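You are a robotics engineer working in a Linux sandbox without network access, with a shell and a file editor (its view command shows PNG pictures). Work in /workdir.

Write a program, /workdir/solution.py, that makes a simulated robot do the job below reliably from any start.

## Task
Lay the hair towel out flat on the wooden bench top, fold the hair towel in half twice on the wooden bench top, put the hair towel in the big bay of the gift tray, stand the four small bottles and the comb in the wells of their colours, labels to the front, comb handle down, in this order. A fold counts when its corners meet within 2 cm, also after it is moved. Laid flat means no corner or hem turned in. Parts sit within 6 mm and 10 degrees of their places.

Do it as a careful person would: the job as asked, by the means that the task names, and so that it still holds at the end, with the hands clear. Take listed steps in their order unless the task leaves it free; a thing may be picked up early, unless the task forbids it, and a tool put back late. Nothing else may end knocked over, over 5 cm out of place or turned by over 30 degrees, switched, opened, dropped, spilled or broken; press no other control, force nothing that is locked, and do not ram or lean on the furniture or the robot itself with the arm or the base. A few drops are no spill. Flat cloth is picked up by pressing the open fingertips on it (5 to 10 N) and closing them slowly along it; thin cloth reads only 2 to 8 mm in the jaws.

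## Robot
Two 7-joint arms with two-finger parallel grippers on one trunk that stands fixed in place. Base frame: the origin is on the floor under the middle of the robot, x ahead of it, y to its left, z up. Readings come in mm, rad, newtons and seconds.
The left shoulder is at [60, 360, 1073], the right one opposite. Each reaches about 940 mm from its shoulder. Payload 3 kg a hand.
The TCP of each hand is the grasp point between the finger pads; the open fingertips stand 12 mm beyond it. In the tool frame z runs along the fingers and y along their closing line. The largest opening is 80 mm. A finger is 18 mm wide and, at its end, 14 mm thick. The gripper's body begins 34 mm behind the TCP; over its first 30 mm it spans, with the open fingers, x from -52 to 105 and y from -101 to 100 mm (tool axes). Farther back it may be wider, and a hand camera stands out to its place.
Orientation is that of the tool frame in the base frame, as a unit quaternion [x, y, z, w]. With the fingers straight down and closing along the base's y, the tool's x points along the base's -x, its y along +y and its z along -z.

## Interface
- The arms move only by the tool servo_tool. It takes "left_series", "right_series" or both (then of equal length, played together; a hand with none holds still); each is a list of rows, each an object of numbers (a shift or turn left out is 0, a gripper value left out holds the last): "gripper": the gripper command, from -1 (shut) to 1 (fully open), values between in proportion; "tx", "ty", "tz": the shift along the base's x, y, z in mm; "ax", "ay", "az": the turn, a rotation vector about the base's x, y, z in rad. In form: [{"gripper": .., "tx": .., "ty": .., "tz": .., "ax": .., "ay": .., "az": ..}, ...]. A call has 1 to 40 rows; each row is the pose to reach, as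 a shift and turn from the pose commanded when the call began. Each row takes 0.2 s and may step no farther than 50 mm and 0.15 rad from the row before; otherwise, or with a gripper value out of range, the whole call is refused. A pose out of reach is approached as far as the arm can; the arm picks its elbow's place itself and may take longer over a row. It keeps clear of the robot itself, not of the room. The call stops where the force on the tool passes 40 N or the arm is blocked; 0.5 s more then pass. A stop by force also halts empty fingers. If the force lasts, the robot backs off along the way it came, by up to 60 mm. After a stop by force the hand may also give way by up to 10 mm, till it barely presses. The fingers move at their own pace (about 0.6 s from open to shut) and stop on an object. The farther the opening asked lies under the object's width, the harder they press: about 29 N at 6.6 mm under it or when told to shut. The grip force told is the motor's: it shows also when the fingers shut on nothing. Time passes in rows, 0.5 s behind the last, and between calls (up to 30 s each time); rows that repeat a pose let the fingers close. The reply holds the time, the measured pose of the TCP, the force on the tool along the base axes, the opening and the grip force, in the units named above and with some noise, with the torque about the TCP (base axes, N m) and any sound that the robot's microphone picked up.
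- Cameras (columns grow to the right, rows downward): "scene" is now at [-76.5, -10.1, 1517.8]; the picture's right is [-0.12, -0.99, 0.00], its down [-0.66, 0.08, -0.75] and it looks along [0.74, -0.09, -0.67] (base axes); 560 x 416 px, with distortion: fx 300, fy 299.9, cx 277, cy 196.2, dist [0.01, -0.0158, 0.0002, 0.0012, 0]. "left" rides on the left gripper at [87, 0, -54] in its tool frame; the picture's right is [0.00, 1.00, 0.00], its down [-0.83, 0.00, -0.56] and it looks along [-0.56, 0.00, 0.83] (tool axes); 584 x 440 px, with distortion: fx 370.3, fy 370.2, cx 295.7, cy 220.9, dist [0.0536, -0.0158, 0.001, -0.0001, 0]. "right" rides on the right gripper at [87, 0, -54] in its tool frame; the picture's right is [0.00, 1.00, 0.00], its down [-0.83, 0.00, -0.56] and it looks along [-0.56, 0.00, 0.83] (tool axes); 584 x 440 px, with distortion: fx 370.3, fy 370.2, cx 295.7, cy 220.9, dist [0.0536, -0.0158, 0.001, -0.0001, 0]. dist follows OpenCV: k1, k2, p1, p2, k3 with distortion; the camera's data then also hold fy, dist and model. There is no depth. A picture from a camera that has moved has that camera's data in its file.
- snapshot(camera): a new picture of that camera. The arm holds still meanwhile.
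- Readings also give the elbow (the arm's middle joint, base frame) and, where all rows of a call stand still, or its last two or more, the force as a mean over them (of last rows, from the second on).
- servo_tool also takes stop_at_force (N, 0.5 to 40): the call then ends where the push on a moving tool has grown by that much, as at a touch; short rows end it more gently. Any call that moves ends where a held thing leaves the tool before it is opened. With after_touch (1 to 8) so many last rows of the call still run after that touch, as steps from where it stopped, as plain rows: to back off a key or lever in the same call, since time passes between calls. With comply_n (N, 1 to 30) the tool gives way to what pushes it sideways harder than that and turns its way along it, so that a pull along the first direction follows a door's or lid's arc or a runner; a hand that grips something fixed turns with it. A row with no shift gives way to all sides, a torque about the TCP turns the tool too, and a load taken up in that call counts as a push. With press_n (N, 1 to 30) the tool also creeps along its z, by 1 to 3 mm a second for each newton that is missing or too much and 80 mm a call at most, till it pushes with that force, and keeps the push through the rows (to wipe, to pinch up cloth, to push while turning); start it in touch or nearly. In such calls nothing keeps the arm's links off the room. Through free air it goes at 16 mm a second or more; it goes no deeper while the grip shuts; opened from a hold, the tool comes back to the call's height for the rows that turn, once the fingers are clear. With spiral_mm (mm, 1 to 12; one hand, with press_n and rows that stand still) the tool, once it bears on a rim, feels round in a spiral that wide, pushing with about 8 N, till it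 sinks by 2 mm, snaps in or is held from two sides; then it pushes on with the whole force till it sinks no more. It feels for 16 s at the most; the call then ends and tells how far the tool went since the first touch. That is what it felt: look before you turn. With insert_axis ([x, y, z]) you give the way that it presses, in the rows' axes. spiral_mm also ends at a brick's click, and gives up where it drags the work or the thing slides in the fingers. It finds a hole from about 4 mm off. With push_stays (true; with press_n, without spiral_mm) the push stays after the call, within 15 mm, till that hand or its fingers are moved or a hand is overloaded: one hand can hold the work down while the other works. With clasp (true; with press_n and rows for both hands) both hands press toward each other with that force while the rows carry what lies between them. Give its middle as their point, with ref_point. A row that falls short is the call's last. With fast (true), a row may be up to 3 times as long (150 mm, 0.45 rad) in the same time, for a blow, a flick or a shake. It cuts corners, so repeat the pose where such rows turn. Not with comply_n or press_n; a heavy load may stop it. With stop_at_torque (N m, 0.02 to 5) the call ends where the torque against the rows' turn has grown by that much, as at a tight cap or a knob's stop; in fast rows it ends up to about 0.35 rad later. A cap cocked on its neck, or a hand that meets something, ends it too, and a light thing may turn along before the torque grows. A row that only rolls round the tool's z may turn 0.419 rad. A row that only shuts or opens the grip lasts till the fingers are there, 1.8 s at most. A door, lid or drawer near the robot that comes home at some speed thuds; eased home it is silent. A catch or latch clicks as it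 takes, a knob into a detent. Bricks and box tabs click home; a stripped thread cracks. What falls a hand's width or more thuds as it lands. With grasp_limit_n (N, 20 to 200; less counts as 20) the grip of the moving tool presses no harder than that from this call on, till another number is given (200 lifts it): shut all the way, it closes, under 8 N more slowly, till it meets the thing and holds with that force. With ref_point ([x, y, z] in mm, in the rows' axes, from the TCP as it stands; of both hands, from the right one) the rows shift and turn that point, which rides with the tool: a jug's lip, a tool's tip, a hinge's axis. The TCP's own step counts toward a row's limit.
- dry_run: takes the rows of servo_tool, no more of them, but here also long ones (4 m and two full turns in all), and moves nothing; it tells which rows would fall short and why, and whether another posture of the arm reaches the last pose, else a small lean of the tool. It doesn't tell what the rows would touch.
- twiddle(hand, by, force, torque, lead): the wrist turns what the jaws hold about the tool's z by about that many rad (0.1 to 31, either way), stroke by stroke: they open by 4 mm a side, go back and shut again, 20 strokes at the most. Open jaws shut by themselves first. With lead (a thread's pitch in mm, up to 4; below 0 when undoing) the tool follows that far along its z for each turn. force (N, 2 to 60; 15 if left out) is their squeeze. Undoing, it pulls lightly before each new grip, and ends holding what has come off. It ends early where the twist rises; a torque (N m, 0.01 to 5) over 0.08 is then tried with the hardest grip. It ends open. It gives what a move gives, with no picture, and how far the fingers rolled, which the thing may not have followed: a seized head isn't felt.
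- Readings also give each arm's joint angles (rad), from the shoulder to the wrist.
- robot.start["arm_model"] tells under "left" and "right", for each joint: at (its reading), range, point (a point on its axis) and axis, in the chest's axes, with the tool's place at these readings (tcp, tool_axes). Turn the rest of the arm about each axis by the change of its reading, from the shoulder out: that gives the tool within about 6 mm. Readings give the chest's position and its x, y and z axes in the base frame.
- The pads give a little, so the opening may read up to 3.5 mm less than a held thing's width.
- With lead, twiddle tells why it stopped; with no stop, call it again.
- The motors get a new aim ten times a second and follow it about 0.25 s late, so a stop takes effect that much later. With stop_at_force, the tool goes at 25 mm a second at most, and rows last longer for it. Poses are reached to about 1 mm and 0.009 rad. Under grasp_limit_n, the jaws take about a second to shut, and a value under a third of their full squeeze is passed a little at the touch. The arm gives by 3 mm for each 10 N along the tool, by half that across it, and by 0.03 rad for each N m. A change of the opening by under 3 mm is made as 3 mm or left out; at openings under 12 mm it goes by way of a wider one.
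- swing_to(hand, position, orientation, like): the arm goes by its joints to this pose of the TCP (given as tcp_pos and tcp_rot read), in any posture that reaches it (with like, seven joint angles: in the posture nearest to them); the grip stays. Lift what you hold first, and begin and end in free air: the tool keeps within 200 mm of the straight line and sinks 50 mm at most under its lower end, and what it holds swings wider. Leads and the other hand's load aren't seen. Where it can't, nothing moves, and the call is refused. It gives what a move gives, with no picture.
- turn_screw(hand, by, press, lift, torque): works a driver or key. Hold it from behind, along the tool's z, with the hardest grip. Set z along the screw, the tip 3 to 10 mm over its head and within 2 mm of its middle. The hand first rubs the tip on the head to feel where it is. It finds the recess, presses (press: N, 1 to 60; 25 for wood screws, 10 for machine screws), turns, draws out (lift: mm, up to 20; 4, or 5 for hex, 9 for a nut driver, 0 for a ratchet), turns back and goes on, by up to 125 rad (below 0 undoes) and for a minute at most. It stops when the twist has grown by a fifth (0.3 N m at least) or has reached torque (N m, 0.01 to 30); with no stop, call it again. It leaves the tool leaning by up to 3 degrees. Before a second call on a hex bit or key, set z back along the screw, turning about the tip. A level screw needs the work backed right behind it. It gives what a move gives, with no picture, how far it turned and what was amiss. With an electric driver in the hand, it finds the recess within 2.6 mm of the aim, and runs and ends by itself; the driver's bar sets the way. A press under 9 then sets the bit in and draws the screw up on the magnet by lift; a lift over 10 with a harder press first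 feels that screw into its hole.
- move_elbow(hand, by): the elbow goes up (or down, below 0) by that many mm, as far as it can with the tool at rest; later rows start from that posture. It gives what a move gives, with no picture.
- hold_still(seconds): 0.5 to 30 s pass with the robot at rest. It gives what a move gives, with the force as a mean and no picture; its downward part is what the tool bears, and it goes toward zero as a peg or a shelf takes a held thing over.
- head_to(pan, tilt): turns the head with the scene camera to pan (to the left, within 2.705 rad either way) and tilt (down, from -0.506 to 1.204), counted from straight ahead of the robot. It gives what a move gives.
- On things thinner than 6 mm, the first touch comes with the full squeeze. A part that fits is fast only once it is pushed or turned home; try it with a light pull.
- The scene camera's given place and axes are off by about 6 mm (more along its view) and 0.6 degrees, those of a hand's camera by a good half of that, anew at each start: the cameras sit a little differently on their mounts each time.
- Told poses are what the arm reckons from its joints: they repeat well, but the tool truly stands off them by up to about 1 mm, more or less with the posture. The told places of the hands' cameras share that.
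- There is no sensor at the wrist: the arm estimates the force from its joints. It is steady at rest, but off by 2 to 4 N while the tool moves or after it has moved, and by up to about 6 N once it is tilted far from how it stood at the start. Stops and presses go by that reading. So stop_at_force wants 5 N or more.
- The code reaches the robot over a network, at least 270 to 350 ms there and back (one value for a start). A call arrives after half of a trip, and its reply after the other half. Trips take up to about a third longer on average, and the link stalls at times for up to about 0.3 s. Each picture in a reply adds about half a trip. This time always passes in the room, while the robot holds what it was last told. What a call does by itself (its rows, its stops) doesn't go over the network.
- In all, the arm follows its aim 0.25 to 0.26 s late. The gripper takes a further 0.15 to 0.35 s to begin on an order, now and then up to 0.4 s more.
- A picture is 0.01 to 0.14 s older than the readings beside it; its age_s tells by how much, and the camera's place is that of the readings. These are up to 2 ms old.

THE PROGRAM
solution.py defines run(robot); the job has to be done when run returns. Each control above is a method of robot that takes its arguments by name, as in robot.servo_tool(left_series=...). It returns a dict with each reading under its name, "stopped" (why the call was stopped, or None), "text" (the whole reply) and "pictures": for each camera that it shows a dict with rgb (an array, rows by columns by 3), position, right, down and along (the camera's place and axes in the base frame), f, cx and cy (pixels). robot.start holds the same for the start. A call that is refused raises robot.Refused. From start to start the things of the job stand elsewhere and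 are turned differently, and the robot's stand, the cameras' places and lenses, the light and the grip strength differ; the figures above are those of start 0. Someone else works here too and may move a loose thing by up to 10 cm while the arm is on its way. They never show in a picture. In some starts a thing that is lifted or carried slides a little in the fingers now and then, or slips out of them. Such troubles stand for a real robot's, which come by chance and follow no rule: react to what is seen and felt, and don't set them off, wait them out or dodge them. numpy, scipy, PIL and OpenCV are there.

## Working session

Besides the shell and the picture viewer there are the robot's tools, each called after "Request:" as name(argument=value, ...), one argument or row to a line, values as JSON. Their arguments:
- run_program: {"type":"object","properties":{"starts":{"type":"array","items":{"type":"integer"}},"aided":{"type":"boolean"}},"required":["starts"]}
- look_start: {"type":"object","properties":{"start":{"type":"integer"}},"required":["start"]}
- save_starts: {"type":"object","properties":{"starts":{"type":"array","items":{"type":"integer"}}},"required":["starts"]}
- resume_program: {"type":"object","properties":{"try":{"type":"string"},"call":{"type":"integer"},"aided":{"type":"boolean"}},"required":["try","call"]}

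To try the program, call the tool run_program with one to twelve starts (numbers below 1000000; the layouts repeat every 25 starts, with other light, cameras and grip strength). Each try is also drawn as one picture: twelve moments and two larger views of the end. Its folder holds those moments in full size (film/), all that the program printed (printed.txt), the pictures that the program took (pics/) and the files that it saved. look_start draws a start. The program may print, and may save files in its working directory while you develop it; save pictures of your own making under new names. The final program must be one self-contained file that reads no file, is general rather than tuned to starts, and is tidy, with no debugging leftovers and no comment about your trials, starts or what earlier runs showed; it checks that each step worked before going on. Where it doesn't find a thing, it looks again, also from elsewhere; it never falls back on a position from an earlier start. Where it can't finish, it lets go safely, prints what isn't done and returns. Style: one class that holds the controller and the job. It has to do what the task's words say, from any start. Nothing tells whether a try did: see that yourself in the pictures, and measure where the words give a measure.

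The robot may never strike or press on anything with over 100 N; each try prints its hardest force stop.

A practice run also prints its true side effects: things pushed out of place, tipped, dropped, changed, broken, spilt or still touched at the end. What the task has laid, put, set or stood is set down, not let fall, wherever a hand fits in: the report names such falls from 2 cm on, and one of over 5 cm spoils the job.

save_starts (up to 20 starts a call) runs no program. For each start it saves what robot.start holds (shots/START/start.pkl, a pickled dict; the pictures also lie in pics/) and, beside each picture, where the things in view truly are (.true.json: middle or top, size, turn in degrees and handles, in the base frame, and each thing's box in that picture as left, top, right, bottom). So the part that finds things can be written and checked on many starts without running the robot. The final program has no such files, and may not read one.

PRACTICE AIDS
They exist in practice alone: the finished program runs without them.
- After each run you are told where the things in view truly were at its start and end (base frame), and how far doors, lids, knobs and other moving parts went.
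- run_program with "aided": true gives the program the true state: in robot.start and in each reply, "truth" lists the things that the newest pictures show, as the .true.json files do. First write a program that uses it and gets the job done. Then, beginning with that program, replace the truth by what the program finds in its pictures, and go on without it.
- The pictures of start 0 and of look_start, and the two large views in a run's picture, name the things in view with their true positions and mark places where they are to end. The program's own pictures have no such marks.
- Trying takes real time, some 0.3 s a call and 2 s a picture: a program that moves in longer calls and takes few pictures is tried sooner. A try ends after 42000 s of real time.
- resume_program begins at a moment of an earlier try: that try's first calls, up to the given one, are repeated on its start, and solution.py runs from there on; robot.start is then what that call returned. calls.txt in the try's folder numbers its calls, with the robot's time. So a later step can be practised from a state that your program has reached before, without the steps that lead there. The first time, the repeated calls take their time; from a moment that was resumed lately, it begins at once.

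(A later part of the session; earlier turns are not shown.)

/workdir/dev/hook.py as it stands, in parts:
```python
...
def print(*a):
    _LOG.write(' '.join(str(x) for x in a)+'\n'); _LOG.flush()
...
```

Request:
run_program(
  starts=[200,202,204,206,209,211,213,215,217,219,221,223],
  aided=true,
)

```text
start 200: the program ran to its end; ended at 1210 s after 403 calls; force stops 0; side effects: none; picture: runs/042_start200/film.png
truly, at the start (base frame, mm): hair towel middle [697.0, -17.0, 808.0], its own corners [[811.0, -5.0, 783.0], [679.0, -41.0, 783.0], [643.0, 95.0, 783.0], [702.0, -101.0, 783.0]], 21% lying open; wooden bench top top [770.0, -250.0, 780.0], turned -90.0 degrees; big bay of the gift tray top [667.0, -340.0, 784.0], turned -90.0 degrees; mini shampoo middle [574.0, -681.0, 833.0], turned 14.0 degrees; mini conditioner middle [628.0, -595.0, 841.0], turned -105.0 degrees; hair oil middle [719.0, -581.0, 821.0], turned 129.0 degrees; hair serum middle [568.0, -615.0, 833.0], turned -90.0 degrees; comb middle [568.0, -559.0, 855.0], turned -90.0 degrees; kit board middle [600.0, -555.0, 795.0], turned -90.0 degrees; gift tray middle [705.0, -340.0, 798.0], turned -90.0 degrees
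truly, at the end (base frame, mm): hair towel middle [669.0, -340.0, 796.0], its own corners [[571.0, -404.0, 787.0], [569.0, -405.0, 805.0], [563.0, -407.0, 799.0], [560.0, -403.0, 794.0]], 26% lying open; wooden bench top top [770.0, -250.0, 780.0], turned -90.0 degrees; big bay of the gift tray top [667.0, -340.0, 784.0], turned -90.0 degrees; mini shampoo middle [574.0, -681.0, 833.0], turned 14.0 degrees; mini conditioner middle [628.0, -595.0, 841.0], turned -105.0 degrees; hair oil middle [719.0, -581.0, 821.0], turned 129.0 degrees; hair serum middle [568.0, -615.0, 833.0], turned -90.0 degrees; comb middle [568.0, -559.0, 855.0], turned -90.0 degrees; kit board middle [600.0, -555.0, 795.0], turned -90.0 degrees
truly, parts that move: flip lid turns from 0 (shut) to 165 (open) degrees: 0 at the start, 0 to 0 on the way, 0 at the end; kitchen scale tare button slides from 0 (shut) to 2 (open) mm: -0 at the start, -0 to -0 on the way, -0 at the end

start 202: the program ran to its end; ended at 927 s after 322 calls; force stops 0; side effects: none; picture: runs/042_start202/film.png
truly, at the start (base frame, mm): hair towel middle [710.0, 88.0, 809.0], its own corners [[823.0, 117.0, 783.0], [687.0, 71.0, 784.0], [616.0, 183.0, 784.0], [710.0, 5.0, 783.0]], 20% lying open; wooden bench top top [770.0, -150.0, 780.0], turned -90.0 degrees; big bay of the gift tray top [667.0, -240.0, 784.0], turned -90.0 degrees; mini shampoo middle [697.0, -482.0, 833.0], turned 106.0 degrees; mini conditioner middle [628.0, -495.0, 841.0], turned -105.0 degrees; hair oil middle [697.0, -386.0, 821.0], turned -82.0 degrees; hair serum middle [568.0, -515.0, 833.0], turned -90.0 degrees; comb middle [568.0, -459.0, 855.0], turned -90.0 degrees; kit board middle [600.0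, -455.0, 795.0], turned -90.0 degrees; lab beaker middle [995.0, 225.0, 827.0], turned -180.0 degrees; gift tray middle [705.0, -240.0, 798.0], turned -90.0 degrees
truly, at the end (base frame, mm): hair towel middle [667.0, -242.0, 796.0], its own corners [[572.0, -302.0, 812.0], [567.0, -309.0, 787.0], [558.0, -304.0, 792.0], [557.0, -306.0, 801.0]], 26% lying open; wooden bench top top [770.0, -150.0, 780.0], turned -90.0 degrees; big bay of the gift tray top [667.0, -240.0, 784.0], turned -90.0 degrees; mini shampoo middle [697.0, -482.0, 833.0], turned 106.0 degrees; mini conditioner middle [628.0, -495.0, 841.0], turned -105.0 degrees; hair oil middle [697.0, -386.0, 821.0], turned -82.0 degrees; hair serum middle [568.0, -515.0, 833.0], turned -90.0 degrees; comb middle [568.0, -459.0, 855.0], turned -90.0 degrees; kit board middle [600.0, -455.0, 795.0], turned -90.0 degrees
truly, parts that move: flip lid turns from 0 (shut) to 165 (open) degrees: 0 at the start, 0 to 0 on the way, 0 at the end; kitchen scale tare button slides from 0 (shut) to 2 (open) mm: -0 at the start, -0 to -0 on the way, -0 at the end

start 204: the program ran to its end; ended at 1335 s after 461 calls; force stops 0; side effects: none; picture: runs/042_start204/film.png
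truly, at the start (base frame, mm): hair towel middle [684.0, 83.0, 808.0], its own corners [[792.0, 114.0, 783.0], [657.0, 66.0, 785.0], [588.0, 181.0, 784.0], [809.0, 26.0, 797.0]], 20% lying open; wooden bench top top [770.0, -150.0, 780.0], turned -90.0 degrees; big bay of the gift tray top [667.0, -240.0, 784.0], turned -90.0 degrees; mini shampoo middle [574.0, -400.0, 841.0], turned -165.0 degrees; mini conditioner middle [623.0, -489.0, 841.0], turned -103.0 degrees; hair oil middle [757.0, -491.0, 821.0], turned 128.0 degrees; hair serum middle [564.0, -511.0, 833.0], turned -88.0 degrees; comb middle [562.0, -454.0, 855.0], turned -88.0 degrees
truly, at the end (base frame, mm): hair towel middle [664.0, -240.0, 797.0], its own corners [[565.0, -305.0, 808.0], [565.0, -306.0, 787.0], [558.0, -300.0, 792.0], [553.0, -304.0, 802.0]], 26% lying open; wooden bench top top [770.0, -150.0, 780.0], turned -90.0 degrees; big bay of the gift tray top [667.0, -240.0, 784.0], turned -90.0 degrees; mini shampoo middle [574.0, -400.0, 841.0], turned -165.0 degrees; mini conditioner middle [623.0, -489.0, 841.0], turned -103.0 degrees; hair oil middle [757.0, -491.0, 821.0], turned 128.0 degrees; hair serum middle [564.0, -511.0, 833.0], turned -88.0 degrees; comb middle [562.0, -454.0, 855.0], turned -88.0 degrees; kit board middle [594.0, -450.0, 795.0], turned -88.0 degrees
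truly, parts that move: flip lid turns from 0 (shut) to 165 (open) degrees: 0 at the start, 0 to 0 on the way, 0 at the end; kitchen scale tare button slides from 0 (shut) to 2 (open) mm: -0 at the start, -0 to -0 on the way, -0 at the end

start 206: the program ran to its end; ended at 1394 s after 467 calls; force stops 0; side effects: none; picture: runs/042_start206/film.png
truly, at the start (base frame, mm): hair towel middle [662.0, 119.0, 810.0], its own corners [[776.0, 137.0, 783.0], [636.0, 98.0, 783.0], [599.0, 229.0, 783.0], [671.0, 43.0, 785.0]], 20% lying open; wooden bench top top [770.0, -150.0, 780.0], turned -90.0 degrees; big bay of the gift tray top [667.0, -240.0, 784.0], turned -90.0 degrees; mini shampoo middle [692.0, -577.0, 833.0], turned 156.0 degrees; mini conditioner middle [628.0, -495.0, 841.0], turned -105.0 degrees; hair oil middle [637.0, -614.0, 821.0], turned 7.0 degrees; hair serum middle [568.0, -515.0, 833.0], turned -90.0 degrees; comb middle [568.0, -459.0, 855.0], turned -90.0 degrees; kit board middle [600.0, -455.0, 795.0], turned -90.0 degrees; gift tray middle [705.0, -240.0, 798.0], turned -90.0 degrees
truly, at the end (base frame, mm): hair towel middle [628.0, 33.0, 805.0], its own corners [[641.0, -20.0, 782.0], [597.0, -66.0, 841.0], [551.0, -32.0, 784.0], [652.0, 188.0, 783.0]], 25% lying open; wooden bench top top [770.0, -150.0, 780.0], turned -90.0 degrees; big bay of the gift tray top [667.0, -240.0, 784.0], turned -90.0 degrees; mini shampoo middle [692.0, -577.0, 833.0], turned 156.0 degrees; mini conditioner middle [628.0, -495.0, 841.0], turned -105.0 degrees; hair oil middle [637.0, -614.0, 821.0], turned 7.0 degrees; hair serum middle [568.0, -515.0, 833.0], turned -90.0 degrees; comb middle [568.0, -459.0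, 855.0], turned -90.0 degrees; kit board middle [600.0, -455.0, 795.0], turned -90.0 degrees
truly, parts that move: flip lid turns from 0 (shut) to 165 (open) degrees: 0 at the start, 0 to 0 on the way, 0 at the end; flip lid turns from 0 (shut) to 165 (open) degrees: 0 at the start, 0 to 0 on the way, 0 at the end; flip lid turns from 0 (shut) to 165 (open) degrees: 0 at the start, 0 to 0 on the way, 0 at the end; kitchen scale tare button slides from 0 (shut) to 2 (open) mm: -0 at the start, -0 to -0 on the way, -0 at the end

start 209: the program ran to its end; ended at 1260 s after 433 calls; force stops 0; side effects: none; picture: runs/042_start209/film.png
truly, at the start (base frame, mm): hair towel middle [693.0, 22.0, 809.0], its own corners [[798.0, 66.0, 783.0], [670.0, -3.0, 783.0], [585.0, 88.0, 784.0], [820.0, 14.0, 786.0]], 19% lying open; wooden bench top top [770.0, -200.0, 780.0], turned -90.0 degrees; big bay of the gift tray top [667.0, -290.0, 784.0], turned -90.0 degrees; mini shampoo middle [757.0, -608.0, 833.0], turned -112.0 degrees; mini conditioner middle [628.0, -545.0, 841.0], turned -105.0 degrees; hair oil middle [697.0, -524.0, 821.0], turned 74.0 degrees; hair serum middle [568.0, -565.0, 833.0], turned -90.0 degrees; comb middle [568.0, -509.0, 855.0], turned -90.0 degrees; kit board middle [600.0, -505.0, 795.0], turned -90.0 degrees; gift tray middle [705.0, -290.0, 798.0], turned -90.0 degrees
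truly, at the end (base frame, mm): hair towel middle [669.0, -293.0, 797.0], its own corners [[554.0, -355.0, 791.0], [564.0, -357.0, 801.0], [579.0, -345.0, 806.0], [564.0, -363.0, 787.0]], 26% lying open; big bay of the gift tray top [667.0, -290.0, 784.0], turned -90.0 degrees; mini shampoo middle [757.0, -608.0, 833.0], turned -112.0 degrees; mini conditioner middle [628.0, -545.0, 841.0], turned -105.0 degrees; hair oil middle [697.0, -524.0, 821.0], turned 74.0 degrees; hair serum middle [568.0, -565.0, 833.0], turned -90.0 degrees; comb middle [568.0, -509.0, 855.0], turned -90.0 degrees; kit board middle [600.0, -505.0, 795.0], turned -90.0 degrees
truly, parts that move: flip lid turns from 0 (shut) to 165 (open) degrees: 0 at the start, 0 to 0 on the way, 0 at the end; kitchen scale tare button slides from 0 (shut) to 2 (open) mm: -0 at the start, -0 to -0 on the way, -0 at the end

start 211: the program ran to its end; ended at 1125 s after 393 calls; force stops 0; side effects: none; picture: runs/042_start211/film.png
truly, at the start (base frame, mm): hair towel middle [707.0, 35.0, 810.0], its own corners [[792.0, 109.0, 783.0], [692.0, 6.0, 785.0], [581.0, 74.0, 783.0], [835.0, 66.0, 797.0]], 19% lying open; wooden bench top top [770.0, -250.0, 780.0], turned -90.0 degrees; big bay of the gift tray top [667.0, -340.0, 784.0], turned -90.0 degrees; mini shampoo middle [538.0, -685.0, 833.0], turned 69.0 degrees; mini conditioner middle [628.0, -595.0, 841.0], turned -105.0 degrees; hair oil middle [749.0, -615.0, 821.0], turned 132.0 degrees; hair serum middle [568.0, -615.0, 833.0], turned -90.0 degrees; comb middle [568.0, -559.0, 855.0], turned -90.0 degrees; kit board middle [600.0, -555.0, 795.0], turned -90.0 degrees; gift tray middle [705.0, -340.0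, 798.0], turned -90.0 degrees
truly, at the end (base frame, mm): hair towel middle [666.0, -341.0, 796.0], its own corners [[571.0, -407.0, 811.0], [568.0, -409.0, 788.0], [559.0, -400.0, 792.0], [560.0, -408.0, 801.0]], 26% lying open; wooden bench top top [770.0, -250.0, 780.0], turned -90.0 degrees; big bay of the gift tray top [667.0, -340.0, 784.0], turned -90.0 degrees; mini shampoo middle [538.0, -685.0, 833.0], turned 69.0 degrees; mini conditioner middle [628.0, -595.0, 841.0], turned -105.0 degrees; hair oil middle [749.0, -615.0, 821.0], turned 132.0 degrees; hair serum middle [568.0, -615.0, 833.0], turned -90.0 degrees; comb middle [568.0, -559.0, 855.0], turned -90.0 degrees; kit board middle [600.0, -555.0, 795.0], turned -90.0 degrees
truly, parts that move: flip lid turns from 0 (shut) to 165 (open) degrees: 0 at the start, 0 to 0 on the way, 0 at the end; kitchen scale tare button slides from 0 (shut) to 2 (open) mm: -0 at the start, -0 to -0 on the way, -0 at the end

start 213: the program ran to its end; ended at 1255 s after 429 calls; force stops 0; side effects: none; picture: runs/042_start213/film.png
truly, at the start (base frame, mm): hair towel middle [658.0, 52.0, 803.0], its own corners [[772.0, 98.0, 783.0], [638.0, 38.0, 785.0], [567.0, 146.0, 784.0], [727.0, -64.0, 784.0]], 24% lying open; wooden bench top top [770.0, -150.0, 780.0], turned -90.0 degrees; big bay of the gift tray top [667.0, -240.0, 784.0], turned -90.0 degrees; mini shampoo middle [763.0, -448.0, 833.0], turned -107.0 degrees; mini conditioner middle [628.0, -495.0, 841.0], turned -105.0 degrees; hair oil middle [604.0, -593.0, 821.0], turned -2.0 degrees; hair serum middle [568.0, -515.0, 833.0], turned -90.0 degrees; comb middle [568.0, -459.0, 855.0], turned -90.0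 degrees
truly, at the end (base frame, mm): hair towel middle [666.0, -240.0, 796.0], its own corners [[574.0, -307.0, 812.0], [569.0, -311.0, 790.0], [561.0, -306.0, 793.0], [559.0, -305.0, 804.0]], 27% lying open; wooden bench top top [770.0, -150.0, 780.0], turned -90.0 degrees; big bay of the gift tray top [667.0, -240.0, 784.0], turned -90.0 degrees; mini shampoo middle [763.0, -448.0, 833.0], turned -107.0 degrees; mini conditioner middle [628.0, -495.0, 841.0], turned -105.0 degrees; hair oil middle [604.0, -593.0, 821.0], turned -2.0 degrees; hair serum middle [568.0, -515.0, 833.0], turned -90.0 degrees; comb middle [568.0, -459.0, 855.0], turned -90.0 degrees; kit board middle [600.0, -455.0, 795.0], turned -90.0 degrees
truly, parts that move: flip lid turns from 0 (shut) to 165 (open) degrees: 0 at the start, 0 to 0 on the way, 0 at the end; kitchen scale tare button slides from 0 (shut) to 2 (open) mm: -0 at the start, -0 to -0 on the way, -0 at the end

start 215: the program ran to its end; ended at 1148 s after 389 calls; force stops 0; side effects: none; picture: runs/042_start215/film.png
truly, at the start (base frame, mm): hair towel middle [699.0, 66.0, 808.0], its own corners [[813.0, 77.0, 783.0], [681.0, 40.0, 783.0], [641.0, 178.0, 783.0], [701.0, -11.0, 784.0]], 20% lying open; wooden bench top top [770.0, -150.0, 780.0], turned -90.0 degrees; big bay of the gift tray top [667.0, -240.0, 784.0], turned -90.0 degrees; mini shampoo middle [621.0, -594.0, 833.0], turned -147.0 degrees; mini conditioner middle [628.0, -495.0, 841.0], turned -105.0 degrees; hair oil middle [722.0, -413.0, 821.0], turned 44.0 degrees; hair serum middle [568.0, -515.0, 833.0], turned -90.0 degrees; comb middle [568.0, -459.0, 855.0], turned -90.0 degrees; kit board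 middle [600.0, -455.0, 795.0], turned -90.0 degrees
truly, at the end (base frame, mm): hair towel middle [668.0, -240.0, 796.0], its own corners [[569.0, -303.0, 787.0], [569.0, -307.0, 804.0], [564.0, -309.0, 798.0], [558.0, -302.0, 795.0]], 26% lying open; wooden bench top top [770.0, -150.0, 780.0], turned -90.0 degrees; big bay of the gift tray top [667.0, -240.0, 784.0], turned -90.0 degrees; mini shampoo middle [621.0, -594.0, 833.0], turned -147.0 degrees; mini conditioner middle [628.0, -495.0, 841.0], turned -105.0 degrees; hair oil middle [722.0, -413.0, 821.0], turned 44.0 degrees; hair serum middle [568.0, -515.0, 833.0], turned -90.0 degrees; comb middle [568.0, -459.0, 855.0], turned -90.0 degrees; kit board middle [600.0, -455.0, 795.0], turned -90.0 degrees
truly, parts that move: flip lid turns from 0 (shut) to 165 (open) degrees: 0 at the start, 0 to 0 on the way, 0 at the end; kitchen scale tare button slides from 0 (shut) to 2 (open) mm: -0 at the start, -0 to -0 on the way, -0 at the end

start 217: the program ran to its end; ended at 1341 s after 455 calls; force stops 0; side effects: none; picture: runs/042_start217/film.png
truly, at the start (base frame, mm): hair towel middle [742.0, 141.0, 809.0], its own corners [[845.0, 187.0, 783.0], [717.0, 118.0, 785.0], [635.0, 212.0, 784.0], [866.0, 125.0, 784.0]], 19% lying open; wooden bench top top [770.0, -150.0, 780.0], turned -90.0 degrees; big bay of the gift tray top [667.0, -240.0, 784.0], turned -90.0 degrees; mini shampoo middle [731.0, -458.0, 833.0], turned -55.0 degrees; mini conditioner middle [628.0, -495.0, 841.0], turned -105.0 degrees; hair oil middle [652.0, -669.0, 821.0], turned 50.0 degrees; hair serum middle [568.0, -515.0, 833.0], turned -90.0 degrees; comb middle [568.0, -459.0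, 855.0], turned -90.0 degrees; kit board middle [600.0, -455.0, 795.0], turned -90.0 degrees; gift tray middle [705.0, -240.0, 798.0], turned -90.0 degrees
truly, at the end (base frame, mm): hair towel middle [668.0, -241.0, 796.0], its own corners [[567.0, -305.0, 787.0], [571.0, -307.0, 805.0], [559.0, -306.0, 800.0], [559.0, -304.0, 794.0]], 26% lying open; wooden bench top top [770.0, -150.0, 780.0], turned -90.0 degrees; big bay of the gift tray top [667.0, -240.0, 784.0], turned -90.0 degrees; mini shampoo middle [731.0, -458.0, 833.0], turned -55.0 degrees; mini conditioner middle [628.0, -495.0, 841.0], turned -105.0 degrees; hair oil middle [652.0, -669.0, 821.0], turned 50.0 degrees; hair serum middle [568.0, -515.0, 833.0], turned -90.0 degrees; comb middle [568.0, -459.0, 855.0], turned -90.0 degrees; kit board middle [600.0, -455.0, 795.0], turned -90.0 degrees
truly, parts that move: flip lid turns from 0 (shut) to 165 (open) degrees: 0 at the start, 0 to 0 on the way, 0 at the end; kitchen scale tare button slides from 0 (shut) to 2 (open) mm: -0 at the start, -0 to -0 on the way, -0 at the end

start 219: the program ran to its end; ended at 1154 s after 405 calls; force stops 0; side effects: none; picture: runs/042_start219/film.png
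truly, at the start (base frame, mm): hair towel middle [672.0, 196.0, 809.0], its own corners [[775.0, 248.0, 783.0], [652.0, 168.0, 783.0], [564.0, 262.0, 783.0], [799.0, 177.0, 786.0]], 19% lying open; wooden bench top top [770.0, -100.0, 780.0], turned -90.0 degrees; big bay of the gift tray top [667.0, -190.0, 784.0], turned -90.0 degrees; mini shampoo middle [731.0, -465.0, 833.0], turned -166.0 degrees; mini conditioner middle [625.0, -438.0, 841.0], turned -103.0 degrees; hair oil middle [743.0, -385.0, 821.0], turned -7.0 degrees; hair serum middle [565.0, -460.0, 833.0], turned -88.0 degrees; comb middle [564.0, -403.0, 855.0], turned -88.0 degrees; kit board middle [596.0, -399.0, 795.0], turned -88.0 degrees; gift tray middle [705.0, -190.0, 798.0], turned -90.0 degrees
truly, at the end (base frame, mm): hair towel middle [669.0, -192.0, 796.0], its own corners [[559.0, -252.0, 792.0], [559.0, -255.0, 800.0], [571.0, -256.0, 808.0], [568.0, -258.0, 789.0]], 26% lying open; wooden bench top top [770.0, -100.0, 780.0], turned -90.0 degrees; big bay of the gift tray top [666.0, -201.0, 784.0], turned -91.0 degrees; mini shampoo middle [731.0, -465.0, 833.0], turned -166.0 degrees; mini conditioner middle [625.0, -438.0, 841.0], turned -103.0 degrees; hair oil middle [743.0, -385.0, 821.0], turned -7.0 degrees; hair serum middle [565.0, -460.0, 833.0], turned -88.0 degrees; comb middle [564.0, -403.0, 855.0], turned -88.0 degrees; kit board middle [596.0, -399.0, 795.0], turned -88.0 degrees
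truly, parts that move: flip lid turns from 0 (shut) to 165 (open) degrees: 0 at the start, 0 to 0 on the way, 0 at the end; flip lid turns from 0 (shut) to 165 (open) degrees: 0 at the start, 0 to 0 on the way, 0 at the end; flip lid turns from 0 (shut) to 165 (open) degrees: 0 at the start, 0 to 0 on the way, 0 at the end; kitchen scale tare button slides from 0 (shut) to 2 (open) mm: -0 at the start, -0 to -0 on the way, -0 at the end

start 221: the program ran to its end; ended at 1160 s after 395 calls; force stops 0; side effects: none; picture: runs/042_start221/film.png
truly, at the start (base frame, mm): hair towel middle [658.0, 131.0, 809.0], its own corners [[762.0, 179.0, 783.0], [632.0, 108.0, 784.0], [552.0, 203.0, 784.0], [780.0, 105.0, 784.0]], 19% lying open; wooden bench top top [770.0, -150.0, 780.0], turned -90.0 degrees; big bay of the gift tray top [667.0, -240.0, 784.0], turned -90.0 degrees; mini shampoo middle [739.0, -452.0, 833.0], turned 20.0 degrees; mini conditioner middle [622.0, -493.0, 841.0], turned -107.0 degrees; hair oil middle [593.0, -609.0, 821.0], turned -153.0 degrees; hair serum middle [561.0, -511.0, 833.0], turned -92.0 degrees; comb middle [563.0, -454.0, 855.0], turned -92.0 degrees; kit board middle [595.0, -452.0, 795.0], turned -92.0 degrees; gift tray middle [705.0, -240.0, 798.0], turned -90.0 degrees; lab beaker middle [995.0, 225.0, 827.0], turned 180.0 degrees
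truly, at the end (base frame, mm): hair towel middle [668.0, -244.0, 796.0], its own corners [[558.0, -306.0, 791.0], [561.0, -310.0, 799.0], [571.0, -308.0, 806.0], [571.0, -312.0, 788.0]], 26% lying open; wooden bench top top [770.0, -150.0, 780.0], turned -90.0 degrees; big bay of the gift tray top [667.0, -240.0, 784.0], turned -90.0 degrees; mini shampoo middle [739.0, -452.0, 833.0], turned 20.0 degrees; mini conditioner middle [622.0, -493.0, 841.0], turned -107.0 degrees; hair oil middle [593.0, -609.0, 821.0], turned -153.0 degrees; hair serum middle [561.0, -511.0, 833.0], turned -92.0 degrees; comb middle [563.0, -454.0, 855.0], turned -92.0 degrees; kit board middle [595.0, -452.0, 795.0], turned -92.0 degrees
truly, parts that move: flip lid turns from 0 (shut) to 165 (open) degrees: 0 at the start, 0 to 0 on the way, 0 at the end; kitchen scale tare button slides from 0 (shut) to 2 (open) mm: -0 at the start, -0 to -0 on the way, -0 at the end

start 223: the program ran to its end; ended at 2000 s after 685 calls; force stops 1, the hardest at 40 N; side effects: none; picture: runs/042_start223/film.png
truly, at the start (base frame, mm): hair towel middle [725.0, 84.0, 808.0], its own corners [[820.0, 149.0, 783.0], [702.0, 59.0, 783.0], [618.0, 146.0, 786.0], [855.0, 88.0, 797.0]], 20% lying open; wooden bench top top [770.0, -150.0, 780.0], turned -90.0 degrees; big bay of the gift tray top [667.0, -240.0, 784.0], turned -90.0 degrees; mini shampoo middle [742.0, -423.0, 833.0], turned 19.0 degrees; mini conditioner middle [622.0, -491.0, 841.0], turned -105.0 degrees; hair oil middle [760.0, -583.0, 821.0], turned -172.0 degrees; hair serum middle [562.0, -512.0, 833.0], turned -90.0 degrees; comb middle [562.0, -455.0, 855.0], turned -90.0 degrees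; kit board middle [594.0, -451.0, 795.0], turned -90.0 degrees; gift tray middle [705.0, -240.0, 798.0], turned -90.0 degrees
truly, at the end (base frame, mm): hair towel middle [669.0, -239.0, 796.0], its own corners [[572.0, -306.0, 787.0], [571.0, -308.0, 805.0], [565.0, -308.0, 799.0], [559.0, -301.0, 795.0]], 27% lying open; wooden bench top top [770.0, -150.0, 780.0], turned -90.0 degrees; big bay of the gift tray top [667.0, -240.0, 784.0], turned -90.0 degrees; mini shampoo middle [742.0, -423.0, 833.0], turned 19.0 degrees; mini conditioner middle [622.0, -491.0, 841.0], turned -105.0 degrees; hair oil middle [760.0, -583.0, 821.0], turned -172.0 degrees; hair serum middle [562.0, -512.0, 833.0], turned -90.0 degrees; comb middle [562.0, -455.0, 855.0], turned -90.0 degrees; kit board middle [594.0, -451.0, 795.0], turned -90.0 degrees
truly, parts that move: flip lid turns from 0 (shut) to 165 (open) degrees: 0 at the start, 0 to 0 on the way, 0 at the end; kitchen scale tare button slides from 0 (shut) to 2 (open) mm: -0 at the start, -0 to -0 on the way, -0 at the end
```

```bash
cd /workdir; grep "^RES" runs/042*/log.txt | sed 's/runs.042_start//; s/.log.txt//'; grep -h "^Laying" runs/042*/log.txt | cut -c1-120 | sort | uniq -c
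```

```text
200:RES n95 lay 128s fold 9 edge 12 laid 10 [ 1 -2] end 10 [ 1 -2]
200:RES n208 lay 230s fold 10 edge 11 laid 11 [ 1 -1] end 11 [ 1 -1]
200:RES n402 lay 498s fold 11 edge 12 laid 11 [1 0] end 11 [1 0]
202:RES n107 lay 147s fold 11 edge 12 laid 14 [ 3 -6] end 14 [ 0 -3]
202:RES n208 lay 193s fold 10 edge 9 laid 12 [ 0 -1] end 12 [ 0 -1]
202:RES n321 lay 227s fold 13 edge 13 laid 16 [ 0 -3] end 16 [ 0 -3]
204:RES n102 lay 139s fold 11 edge 12 laid 11 [1 0] end 11 [1 0]
204:RES n281 lay 425s fold 14 edge 13 laid 18 [-1  2] end 18 [-1  2]
204:RES n460 lay 426s fold 14 edge 15 laid 12 [-3  0] end 12 [-3  0]
206:RES n116 lay 185s fold 27 edge 26 laid 27 [ 1 -1] end 27 [ 1 -1]
206:RES n282 lay 392s fold 34 edge 34 laid 36 [ 0 -2] FAILED the towel is not folded evenly
206:RES n467  FAILED the towel could not be laid flat
209:RES n102 lay 143s fold 13 edge 14 laid 15 [ 1 -3] end 15 [ 1 -3]
209:RES n239 lay 283s fold 12 edge 12 laid 15 [ 5 -2] end 14 [ 0 -2]
209:RES n432 lay 473s fold 32 edge 30 laid 27 [ 2 -3] end 27 [ 2 -3]
211:RES n102 lay 133s fold 25 edge 23 laid 24 [ 2 -4] end 24 [ 2 -4]
211:RES n221 lay 227s fold 27 edge 26 laid 29 [1 0] FAILED the towel is not folded evenly
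211:RES n392 lay 411s fold 12 edge 12 laid 14 [-1 -1] end 14 [-1 -1]
213:RES n107 lay 158s fold 8 edge 9 laid 13 [2 0] end 13 [2 0]
213:RES n291 lay 435s fold 13 edge 14 laid 13 [0 0] end 13 [0 0]
213:RES n428 lay 299s fold 14 edge 15 laid 14 [0 0] end 15 [-1  0]
215:RES n95 lay 126s fold 9 edge 9 laid 12 [0 0] end 12 [0 0]
215:RES n249 lay 362s fold 8 edge 9 laid 12 [0 0] end 12 [0 0]
215:RES n388 lay 312s fold 7 edge 8 laid 12 [0 1] end 12 [0 1]
217:RES n102 lay 144s fold 29 edge 29 laid 29 [ 1 -3] end 29 [ 1 -3]
217:RES n247 lay 330s fold 11 edge 11 laid 16 [1 0] end 16 [1 0]
217:RES n454 lay 518s fold 10 edge 9 laid 12 [ 1 -1] end 12 [ 1 -1]
219:RES n132 lay 221s fold 11 edge 12 laid 12 [ 2 -1] end 12 [ 2 -1]
219:RES n272 lay 304s fold 21 edge 19 laid 16 [-1 -2] end 16 [-1 -2]
219:RES n404 lay 278s fold 15 edge 14 laid 13 [ 1 -2] end 13 [ 1 -2]
221:RES n102 lay 146s fold 9 edge 10 laid 13 [ 1 -3] end 13 [ 1 -3]
221:RES n275 lay 411s fold 18 edge 16 laid 24 [ 0 -2] end 24 [ 0 -2]
221:RES n394 lay 247s fold 10 edge 12 laid 14 [ 0 -3] end 14 [ 0 -3]
223:RES n296 lay 711s fold 10 edge 11 laid 9 [ 0 -1] end 9 [ 0 -1]
223:RES n468 lay 405s fold 10 edge 11 laid 12 [ 0 -2] end 12 [ 0 -2]
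223:RES n684 lay 537s fold 9 edge 9 laid 14 [1 0] end 14 [1 0]
      1 Laying the towel out: stopped in row 14 (left hand): the held thing left the tool; the commanded pose is now the measure
      1 Laying the towel out: stopped in row 2 (left hand): the held thing left the tool; the commanded pose is now the measured
      3 Laying the towel out: stopped in row 2 (right hand): the held thing left the tool; the commanded pose is now the measure
      1 Laying the towel out: stopped in row 21 (left hand): the held thing left the tool; the commanded pose is now the measure
      1 Laying the towel out: stopped in row 5 (right hand): the held thing left the tool; the commanded pose is now the measure
      2 Laying the towel out: stopped in row 6 (right hand): the held thing left the tool; the commanded pose is now the measure
      1 Laying the towel out: stopped in row 9 (right hand): the held thing left the tool; the commanded pose is now the measure
     16 Laying the towel out: the left hand has no hold on the cloth.
     15 Laying the towel out: the right hand has no hold on the cloth.
```

```bash
cd /workdir && sed -n '/RES n282/,$p' runs/042_start206/log.txt | grep -v "flat_corners\|near_hem\|top_hem" | cut -c1-215 | head -90
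```

```text
RES n282 lay 392s fold 34 edge 34 laid 36 [ 0 -2] FAILED the towel is not folded evenly
#285 t828 survey [left] -> [pic arr] | w 80.0 79.8 | [[560, -298, 802], [548, -293, 795], [556, -301, 787], [578, -312, 802]] 0.26 MAX 35.5
   #289 stopped stopped in row 14 (right hand): the force on the tool changed by as much as was asked; the commanded pose now 
#292 t849 pinch  -> !! the right hand has no hold on the cloth | w 80.0 12.7 | [[575, -293, 801], [562, -289, 795], [569, -298, 787], [595, -308, 802]] 0.22 MAX 38.1
#292 t849 fetch [arr] -> !! the right hand has no hold on the cloth | w 80.0 12.7 | [[575, -293, 801], [562, -289, 795], [569, -298, 787], [595, -308, 802]] 0.22 MAX 38.1
Laying the towel out: the right hand has no hold on the cloth.
#294 t859 let_go [right] -> None | w 80.0 44.2 | [[686, 33, 786], [659, 49, 783], [667, 179, 788], [702, 30, 783]] 0.23
#297 t868 survey [left] -> [pic arr] | w 80.0 80.0 | [[686, 33, 786], [659, 49, 783], [667, 179, 788], [702, 30, 783]] 0.23
#299 t870 close_up [left <664,179 -36 a95 f1.1>] -> <665,179 -36 a94 f2.4> | w 80.0 80.0 | 
   #302 stopped stopped in row 2 (left hand): the held thing left the tool; the commanded pose is now the measured one
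#302 t885 pinch  -> !! stopped in row 2 (left hand): the held thing left the tool;  | w 0.0 80.0 | [[686, 33, 787], [659, 49, 783], [662, 174, 793], [702, 31, 783]] 0.22
Laying the towel out: stopped in row 2 (left hand): the held thing left the tool; the commanded pose is now the measured one.
#304 t888 survey [left] -> [pic arr] | w 79.8 80.0 | [[686, 33, 787], [659, 49, 783], [662, 174, 793], [702, 31, 783]] 0.22
#306 t891 close_up [left <659,175 -28 a74 f4.1>] -> <660,176 -28 a72 f4.3> | w 79.8 80.0 | 
#309 t903 pinch  -> !! the left hand has no hold on the cloth | w 0.2 80.0 | [[686, 33, 786], [659, 49, 783], [670, 190, 791], [701, 31, 783]] 0.23
Laying the towel out: the left hand has no hold on the cloth.
#311 t906 survey [left] -> [pic arr] | w 80.0 80.0 | [[686, 33, 786], [659, 49, 783], [670, 190, 791], [701, 31, 783]] 0.23
#313 t909 close_up [left <690,1 64 a108 f3.5>] -> <687,8 63 a111 f6.2> | w 80.0 80.0 | 
#316 t918 pinch  -> None | w 8.3 80.0 | [[720, 46, 783], [688, 43, 783], [671, 193, 791], [686, 14, 809]] 0.20
#318 t932 drag_out [left] -> None | w 5.1 80.0 | [[709, 397, 783], [598, 199, 783], [552, 164, 795], [697, 483, 807]] 0.38
#320 t936 survey [right] -> [pic arr] | w 5.1 80.0 | [[709, 397, 783], [598, 199, 783], [552, 164, 795], [696, 483, 807]] 0.38
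#321 t939 let_go [left] -> None | w 43.9 80.0 | [[711, 402, 784], [598, 199, 783], [552, 164, 795], [694, 511, 783]] 0.43
#324 t947 survey [left] -> [pic arr] | w 80.0 80.0 | [[711, 402, 784], [598, 199, 783], [552, 164, 795], [694, 511, 783]] 0.43
#326 t952 close_up [left <705,545 -83 a79 f3.3>] -> <692,514 -80 a74 finf> | w 80.0 80.0 | 
#327 t952 close_up [right <553,163 23 a91 f0.4>] -> <553,167 25 a89 f1.1> | w 80.0 80.0 | 
#330 t959 pinch  -> !! the left hand has no hold on the cloth | w 0.0 3.2 | [[702, 394, 783], [600, 197, 783], [603, 158, 849], [680, 529, 783]] 0.43
Laying the towel out: the left hand has no hold on the cloth.
#333 t973 let_go [right] -> None | w 80.0 44.2 | [[616, 207, 783], [640, 73, 783], [800, 92, 783], [525, 211, 784]] 0.32
#336 t981 survey [left] -> [pic arr] | w 80.0 80.0 | [[616, 207, 783], [640, 73, 783], [800, 92, 783], [525, 211, 784]] 0.32
#338 t983 close_up [left <520,212 -31 a97 f1.7>] -> <522,212 -34 a89 f2.1> | w 80.0 80.0 | 
#341 t991 pinch  -> None | w 7.1 80.0 | [[596, 193, 783], [639, 73, 783], [800, 94, 783], [529, 199, 837]] 0.29
#343 t1002 drag_out [left] -> None | w 6.4 80.0 | [[683, 461, 783], [669, 231, 783], [579, 163, 783], [684, 478, 846]] 0.35
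#345 t1006 survey [right] -> [pic arr] | w 6.4 80.0 | [[684, 461, 783], [669, 231, 783], [579, 163, 783], [683, 478, 845]] 0.35
#346 t1009 let_go [left] -> None | w 44.4 80.0 | [[715, 471, 792], [669, 231, 783], [579, 163, 783], [690, 491, 788]] 0.38
#349 t1017 survey [left] -> [pic arr] | w 80.0 80.0 | [[715, 471, 792], [669, 231, 783], [579, 163, 783], [690, 491, 788]] 0.38
#351 t1020 close_up [left <639,104 118 a107 f4.7>] -> <636,102 112 a109 f5.6> | w 80.0 80.0 | 
#354 t1034 pinch  -> None | w 4.4 80.0 | [[715, 471, 792], [667, 227, 783], [577, 150, 783], [689, 491, 788]] 0.36
#356 t1047 drag_out [left] -> None | w 4.1 80.0 | [[592, 69, 789], [648, 378, 790], [695, 456, 784], [673, 107, 783]] 0.38
#358 t1051 survey [right] -> [pic arr] | w 4.1 80.0 | [[592, 69, 789], [648, 378, 791], [695, 456, 784], [673, 107, 783]] 0.38
#359 t1055 let_go [left] -> None | w 44.2 80.0 | [[592, 69, 789], [647, 378, 782], [696, 456, 783], [673, 107, 783]] 0.40
#362 t1062 survey [left] -> [pic arr] | w 80.0 80.0 | [[592, 69, 789], [647, 378, 782], [696, 456, 783], [673, 107, 783]] 0.40
#364 t1067 close_up [left <686,499 -63 a100 f3.1>] -> <679,482 -62 a99 finf> | w 80.0 80.0 | 
#365 t1067 close_up [right <521,97 22 a87 f2.3>] -> <524,98 22 a88 f3.7> | w 80.0 80.0 | 
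   #367 stopped stopped in row 10 (left hand): the held thing left the tool; the commanded pose is now the measured one
#369 t1082 pinch  -> None | w 7.8 7.4 | [[606, 60, 795], [661, 373, 783], [696, 445, 783], [671, 105, 783]] 0.34
   #371 stopped stopped in row 3 (left hand): the force on the tool changed by as much as was asked; the commanded pose now li
#373 t1094 drape [149.00 369.00 800.00 135.00] -> None | w 7.6 6.9 | [[755, -68, 783], [732, 331, 783], [840, 326, 783], [761, -9, 783]] 0.35
#374 t1098 let_go [left right] -> None | w 44.4 43.7 | [[753, -67, 783], [733, 331, 783], [879, 322, 783], [764, -8, 783]] 0.39
#377 t1107 survey [left] -> [pic arr] | w 80.0 79.8 | [[753, -67, 783], [733, 331, 783], [879, 322, 783], [764, -8, 783]] 0.39
#379 t1112 close_up [left <730,329 -62 a96 f2.0>] -> <733,331 -62 a93 f5.2> | w 80.0 79.8 | 
#380 t1112 close_up [right <750,-65 66 a94 f0.8>] -> <753,-65 68 a91 f1.3> | w 80.0 79.8 | 
#383 t1119 pinch  -> !! the right hand has no hold on the cloth | w 3.0 0.0 | [[753, -63, 783], [771, 309, 845], [883, 332, 783], [767, -6, 783]] 0.35
Laying the towel out: the right hand has no hold on the cloth.
#386 t1133 let_go [left] -> None | w 44.2 79.8 | [[641, -6, 783], [753, 199, 820], [526, 207, 783], [638, 74, 783]] 0.28
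#388 t1136 survey [left] -> [pic arr] | w 80.0 79.8 | [[641, -6, 783], [752, 199, 819], [526, 207, 783], [638, 74, 783]] 0.28
#390 t1139 close_up [left <513,119 39 a90 f0.7>] -> <514,119 41 a86 f0.9> | w 80.0 79.8 | 
#393 t1146 pinch  -> None | w 5.8 79.8 | [[615, 2, 783], [749, 189, 819], [538, 178, 807], [622, 83, 783]] 0.25
#395 t1159 drag_out [left] -> None | w 3.9 79.8 | [[611, 77, 783], [547, 339, 783], [705, 402, 813], [610, 219, 783]] 0.47
#397 t1163 survey [right] -> [pic arr] | w 3.9 79.8 | [[611, 77, 783], [547, 339, 783], [704, 402, 813], [610, 219, 783]] 0.47
#398 t1167 let_go [left] -> None | w 43.9 79.8 | [[611, 77, 783], [547, 339, 783], [709, 391, 790], [610, 219, 783]] 0.48
#401 t1175 survey [left] -> [pic arr] | w 79.8 79.8 | [[611, 77, 783], [547, 339, 783], [709, 391, 790], [610, 219, 783]] 0.48
#403 t1178 close_up [left <608,76 54 a90 f0.3>] -> <609,75 54 a89 f0.6> | w 79.8 79.8 | 
#406 t1188 pinch  -> None | w 4.6 79.8 | [[622, 82, 840], [547, 339, 783], [709, 391, 790], [612, 217, 783]] 0.44
#408 t1201 drag_out [left] -> None | w 4.6 79.8 | [[698, 476, 853], [626, 220, 782], [636, -22, 783], [684, 296, 784]] 0.44
#410 t1205 survey [right] -> [pic arr] | w 4.6 79.8 | [[698, 477, 852], [626, 220, 782], [636, -22, 783], [684, 296, 784]] 0.44
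#412 t1208 close_up [right <634,-19 86 a91 finf>] -> <636,-20 88 a89 f0.5> | w 4.6 79.8 | 
#415 t1223 pinch  -> None | w 4.6 4.6 | [[698, 477, 852], [626, 220, 783], [642, -8, 842], [684, 296, 784]] 0.39
#419 t1235 drape [154.67 438.75 790.00 90.00] -> None | w 4.6 4.6 | [[798, 415, 825], [585, 69, 783], [796, -108, 826], [585, 237, 792]] 0.56
#420 t1238 let_go [left] -> None | w 44.4 4.6 | [[817, 410, 787], [585, 68, 783], [796, -107, 826], [585, 237, 792]] 0.57
#422 t1242 survey [left] -> [pic arr] | w 80.0 4.6 | [[817, 410, 787], [585, 68, 783], [796, -107, 826], [585, 237, 792]] 0.57
#424 t1245 close_up [left <583,236 -10 a97 f1.3>] -> <583,237 -10 a95 f2.3> | w 80.0 4.6 | 
#427 t1258 pinch  -> None | w 5.1 4.6 | [[799, 411, 796], [586, 68, 783], [796, -108, 826], [596, 234, 829]] 0.55
   #429 stopped stopped in row 4 (right hand): the force on the tool changed by as much as was asked; the commanded pose now l
#429 t1264 drape [149.00 369.00 800.00 135.00] -> !! the left hand has no hold on the cloth | w 0.0 4.4 | [[586, 108, 784], [559, -182, 922], [630, -45, 1110], [634, 39, 796]] 0.17
Laying the towel out: the left hand has no hold on the cloth.
#432 t1276 let_go [right] -> None | w 79.6 44.4 | [[585, 108, 783], [683, 93, 784], [766, 71, 783], [552, 183, 783]] 0.29
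#435 t1284 survey [left] -> [pic arr] | w 79.6 80.0 | [[585, 108, 783], [683, 93, 784], [766, 71, 783], [552, 183, 783]] 0.29
#437 t1288 close_up [left <670,282 -96 a83 f2.3>] -> <656,263 -93 a96 finf> | w 79.6 80.0 | 
#440 t1296 pinch  -> None | w 7.4 80.0 | [[586, 108, 783], [686, 93, 784], [822, 186, 783], [567, 193, 783]] 0.27
#442 t1307 drag_out [left] -> None | w 7.1 80.0 | [[651, 211, 783], [731, 313, 787], [776, 315, 783], [671, 406, 782]] 0.23
#444 t1312 survey [right] -> [pic arr] | w 6.9 80.0 | [[651, 211, 783], [731, 313, 787], [776, 315, 783], [671, 406, 782]] 0.23
#445 t1316 let_go [left] -> None | w 43.9 80.0 | [[651, 211, 783], [731, 313, 787], [774, 310, 783], [671, 406, 782]] 0.28
#448 t1324 survey [left] -> [pic arr] | w 80.0 80.0 | [[651, 211, 783], [731, 313, 787], [774, 310, 783], [671, 406, 782]] 0.28
#450 t1329 close_up [left <732,503 -114 a65 f8.8>] -> <721,506 -101 a80 f7.0> | w 80.0 80.0 | 
#453 t1342 pinch  -> None | w 4.6 80.0 | [[650, 211, 785], [732, 312, 789], [776, 312, 783], [673, 406, 782]] 0.26
#455 t1354 drag_out [left] -> None | w 4.6 80.0 | [[581, 213, 783], [657, 131, 784], [708, 393, 783], [646, 408, 783]] 0.35
#457 t1358 survey [right] -> [pic arr] | w 4.6 80.0 | [[581, 213, 783], [657, 131, 784], [708, 393, 783], [646, 408, 783]] 0.35
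#458 t1362 let_go [left] -> None | w 44.4 80.0 | [[581, 213, 783], [657, 131, 784], [708, 393, 783], [646, 408, 783]] 0.36
#461 t1370 survey [left] -> [pic arr] | w 80.0 80.0 | [[581, 213, 783], [657, 131, 784], [708, 393, 783], [646, 408, 783]] 0.36
#463 t1374 close_up [left <655,129 98 a89 f0.7>] -> <657,132 97 a89 f0.6> | w 80.0 80.0 | 
```

```bash
cd /workdir && cat > dev/ps.py <<'E'
import glob,re,sys,collections
for d in sorted(glob.glob('/workdir/runs/%s*'%sys.argv[1])):
    L=[l for l in open(d+'/log.txt') if l.startswith('#')]
    out=[]
    for i,l in enumerate(L):
        if ' pinch ' in l:
            t=int(l.split()[1][1:]); cs=[]; k=i-1
            while ' close_up ' in L[k]: cs.append(L[k]); k-=1
            t0=int(L[i-1].split()[1][1:]); w=re.search(r'w (\S+) (\S+)',l).groups()
            ok='!!' not in l
            if not ok:
                out.append('%s dt%d w%s/%s '%(l.split()[0],t-t0,*w)+' '.join(c.split('[')[1][0]+c.split('-> ')[1].split('|')[0] for c in cs[::-1]))
    n=sum(' pinch ' in l for l in L)
    print(d[-3:],n,len(out)); [print('    ',o) for o in out]
E
python3 dev/ps.py 042
```

```text
200 29 1
     #271 dt8 w3.6/0.0 r<664,-123 79 a92 f0.8> 
202 21 0
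204 32 2
     #113 dt20 w80.1/13.8 
     #199 dt9 w14.4/4.8 l<678,482 -68 a79 finf>  r<572,121 49 a86 f1.0> 
206 36 9
     #126 dt18 w79.8/13.8 
     #149 dt8 w17.2/80.0 l<686,477 -98 a97 finf> 
     #158 dt8 w12.7/80.0 l<678,120 -11 a101 f3.1> 
     #167 dt7 w13.1/80.0 l<740,185 -64 a73 finf> 
     #292 dt21 w80.0/12.7 
     #302 dt15 w2/(left l<665,179 -36 a94 f2.4> 
     #309 dt12 w0.2/80.0 l<660,176 -28 a72 f4.3> 
     #330 dt7 w0.0/3.2 l<692,514 -80 a74 finf>  r<553,167 25 a89 f1.1> 
     #383 dt7 w3.0/0.0 l<733,331 -62 a93 f5.2>  r<753,-65 68 a91 f1.3> 
209 29 1
     #249 dt21 w80.0/13.0 
211 27 4
     #112 dt19 w79.5/15.0 
     #123 dt9 w14.0/79.8 l<803,21 -168 a87 finf> 
     #132 dt8 w14.2/79.8 l<716,135 -67 a100 f2.8> 
     #141 dt9 w12.5/79.8 l<731,91 -51 a76 f7.3> 
213 28 0
215 26 1
     #259 dt19 w80.0/12.7 
217 31 2
     #112 dt22 w79.5/14.0 
     #257 dt19 w79.5/13.5 
219 27 2
     #142 dt20 w79.9/13.2 
     #282 dt18 w79.9/13.7 
221 26 1
     #285 dt20 w79.9/13.0 
223 52 10
     #144 dt8 w13.4/79.7 l<657,226 -98 a106 finf> 
     #306 dt20 w79.7/14.4 
     #326 dt14 w2/(right r<601,-5 89 a92 f0.7> 
     #364 dt18 w2/(right l<820,387 -119 a56 finf>  r<611,51 13 a91 f0.8> 
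     #374 dt9 w16.6/79.7 l<667,227 -106 a98 f5.1> 
     #478 dt18 w80.0/15.7 
     #488 dt7 w13.1/80.0 l<818,87 160 a109 f4.9> 
     #578 dt14 w2/(right l<794,401 -113 a52 finf>  r<568,63 15 a96 f1.1> 
     #588 dt8 w13.4/80.0 l<699,273 -100 a109 f6.9> 
     #597 dt10 w0.0/80.0 l<699,10 69 a90 f1.8> 
```

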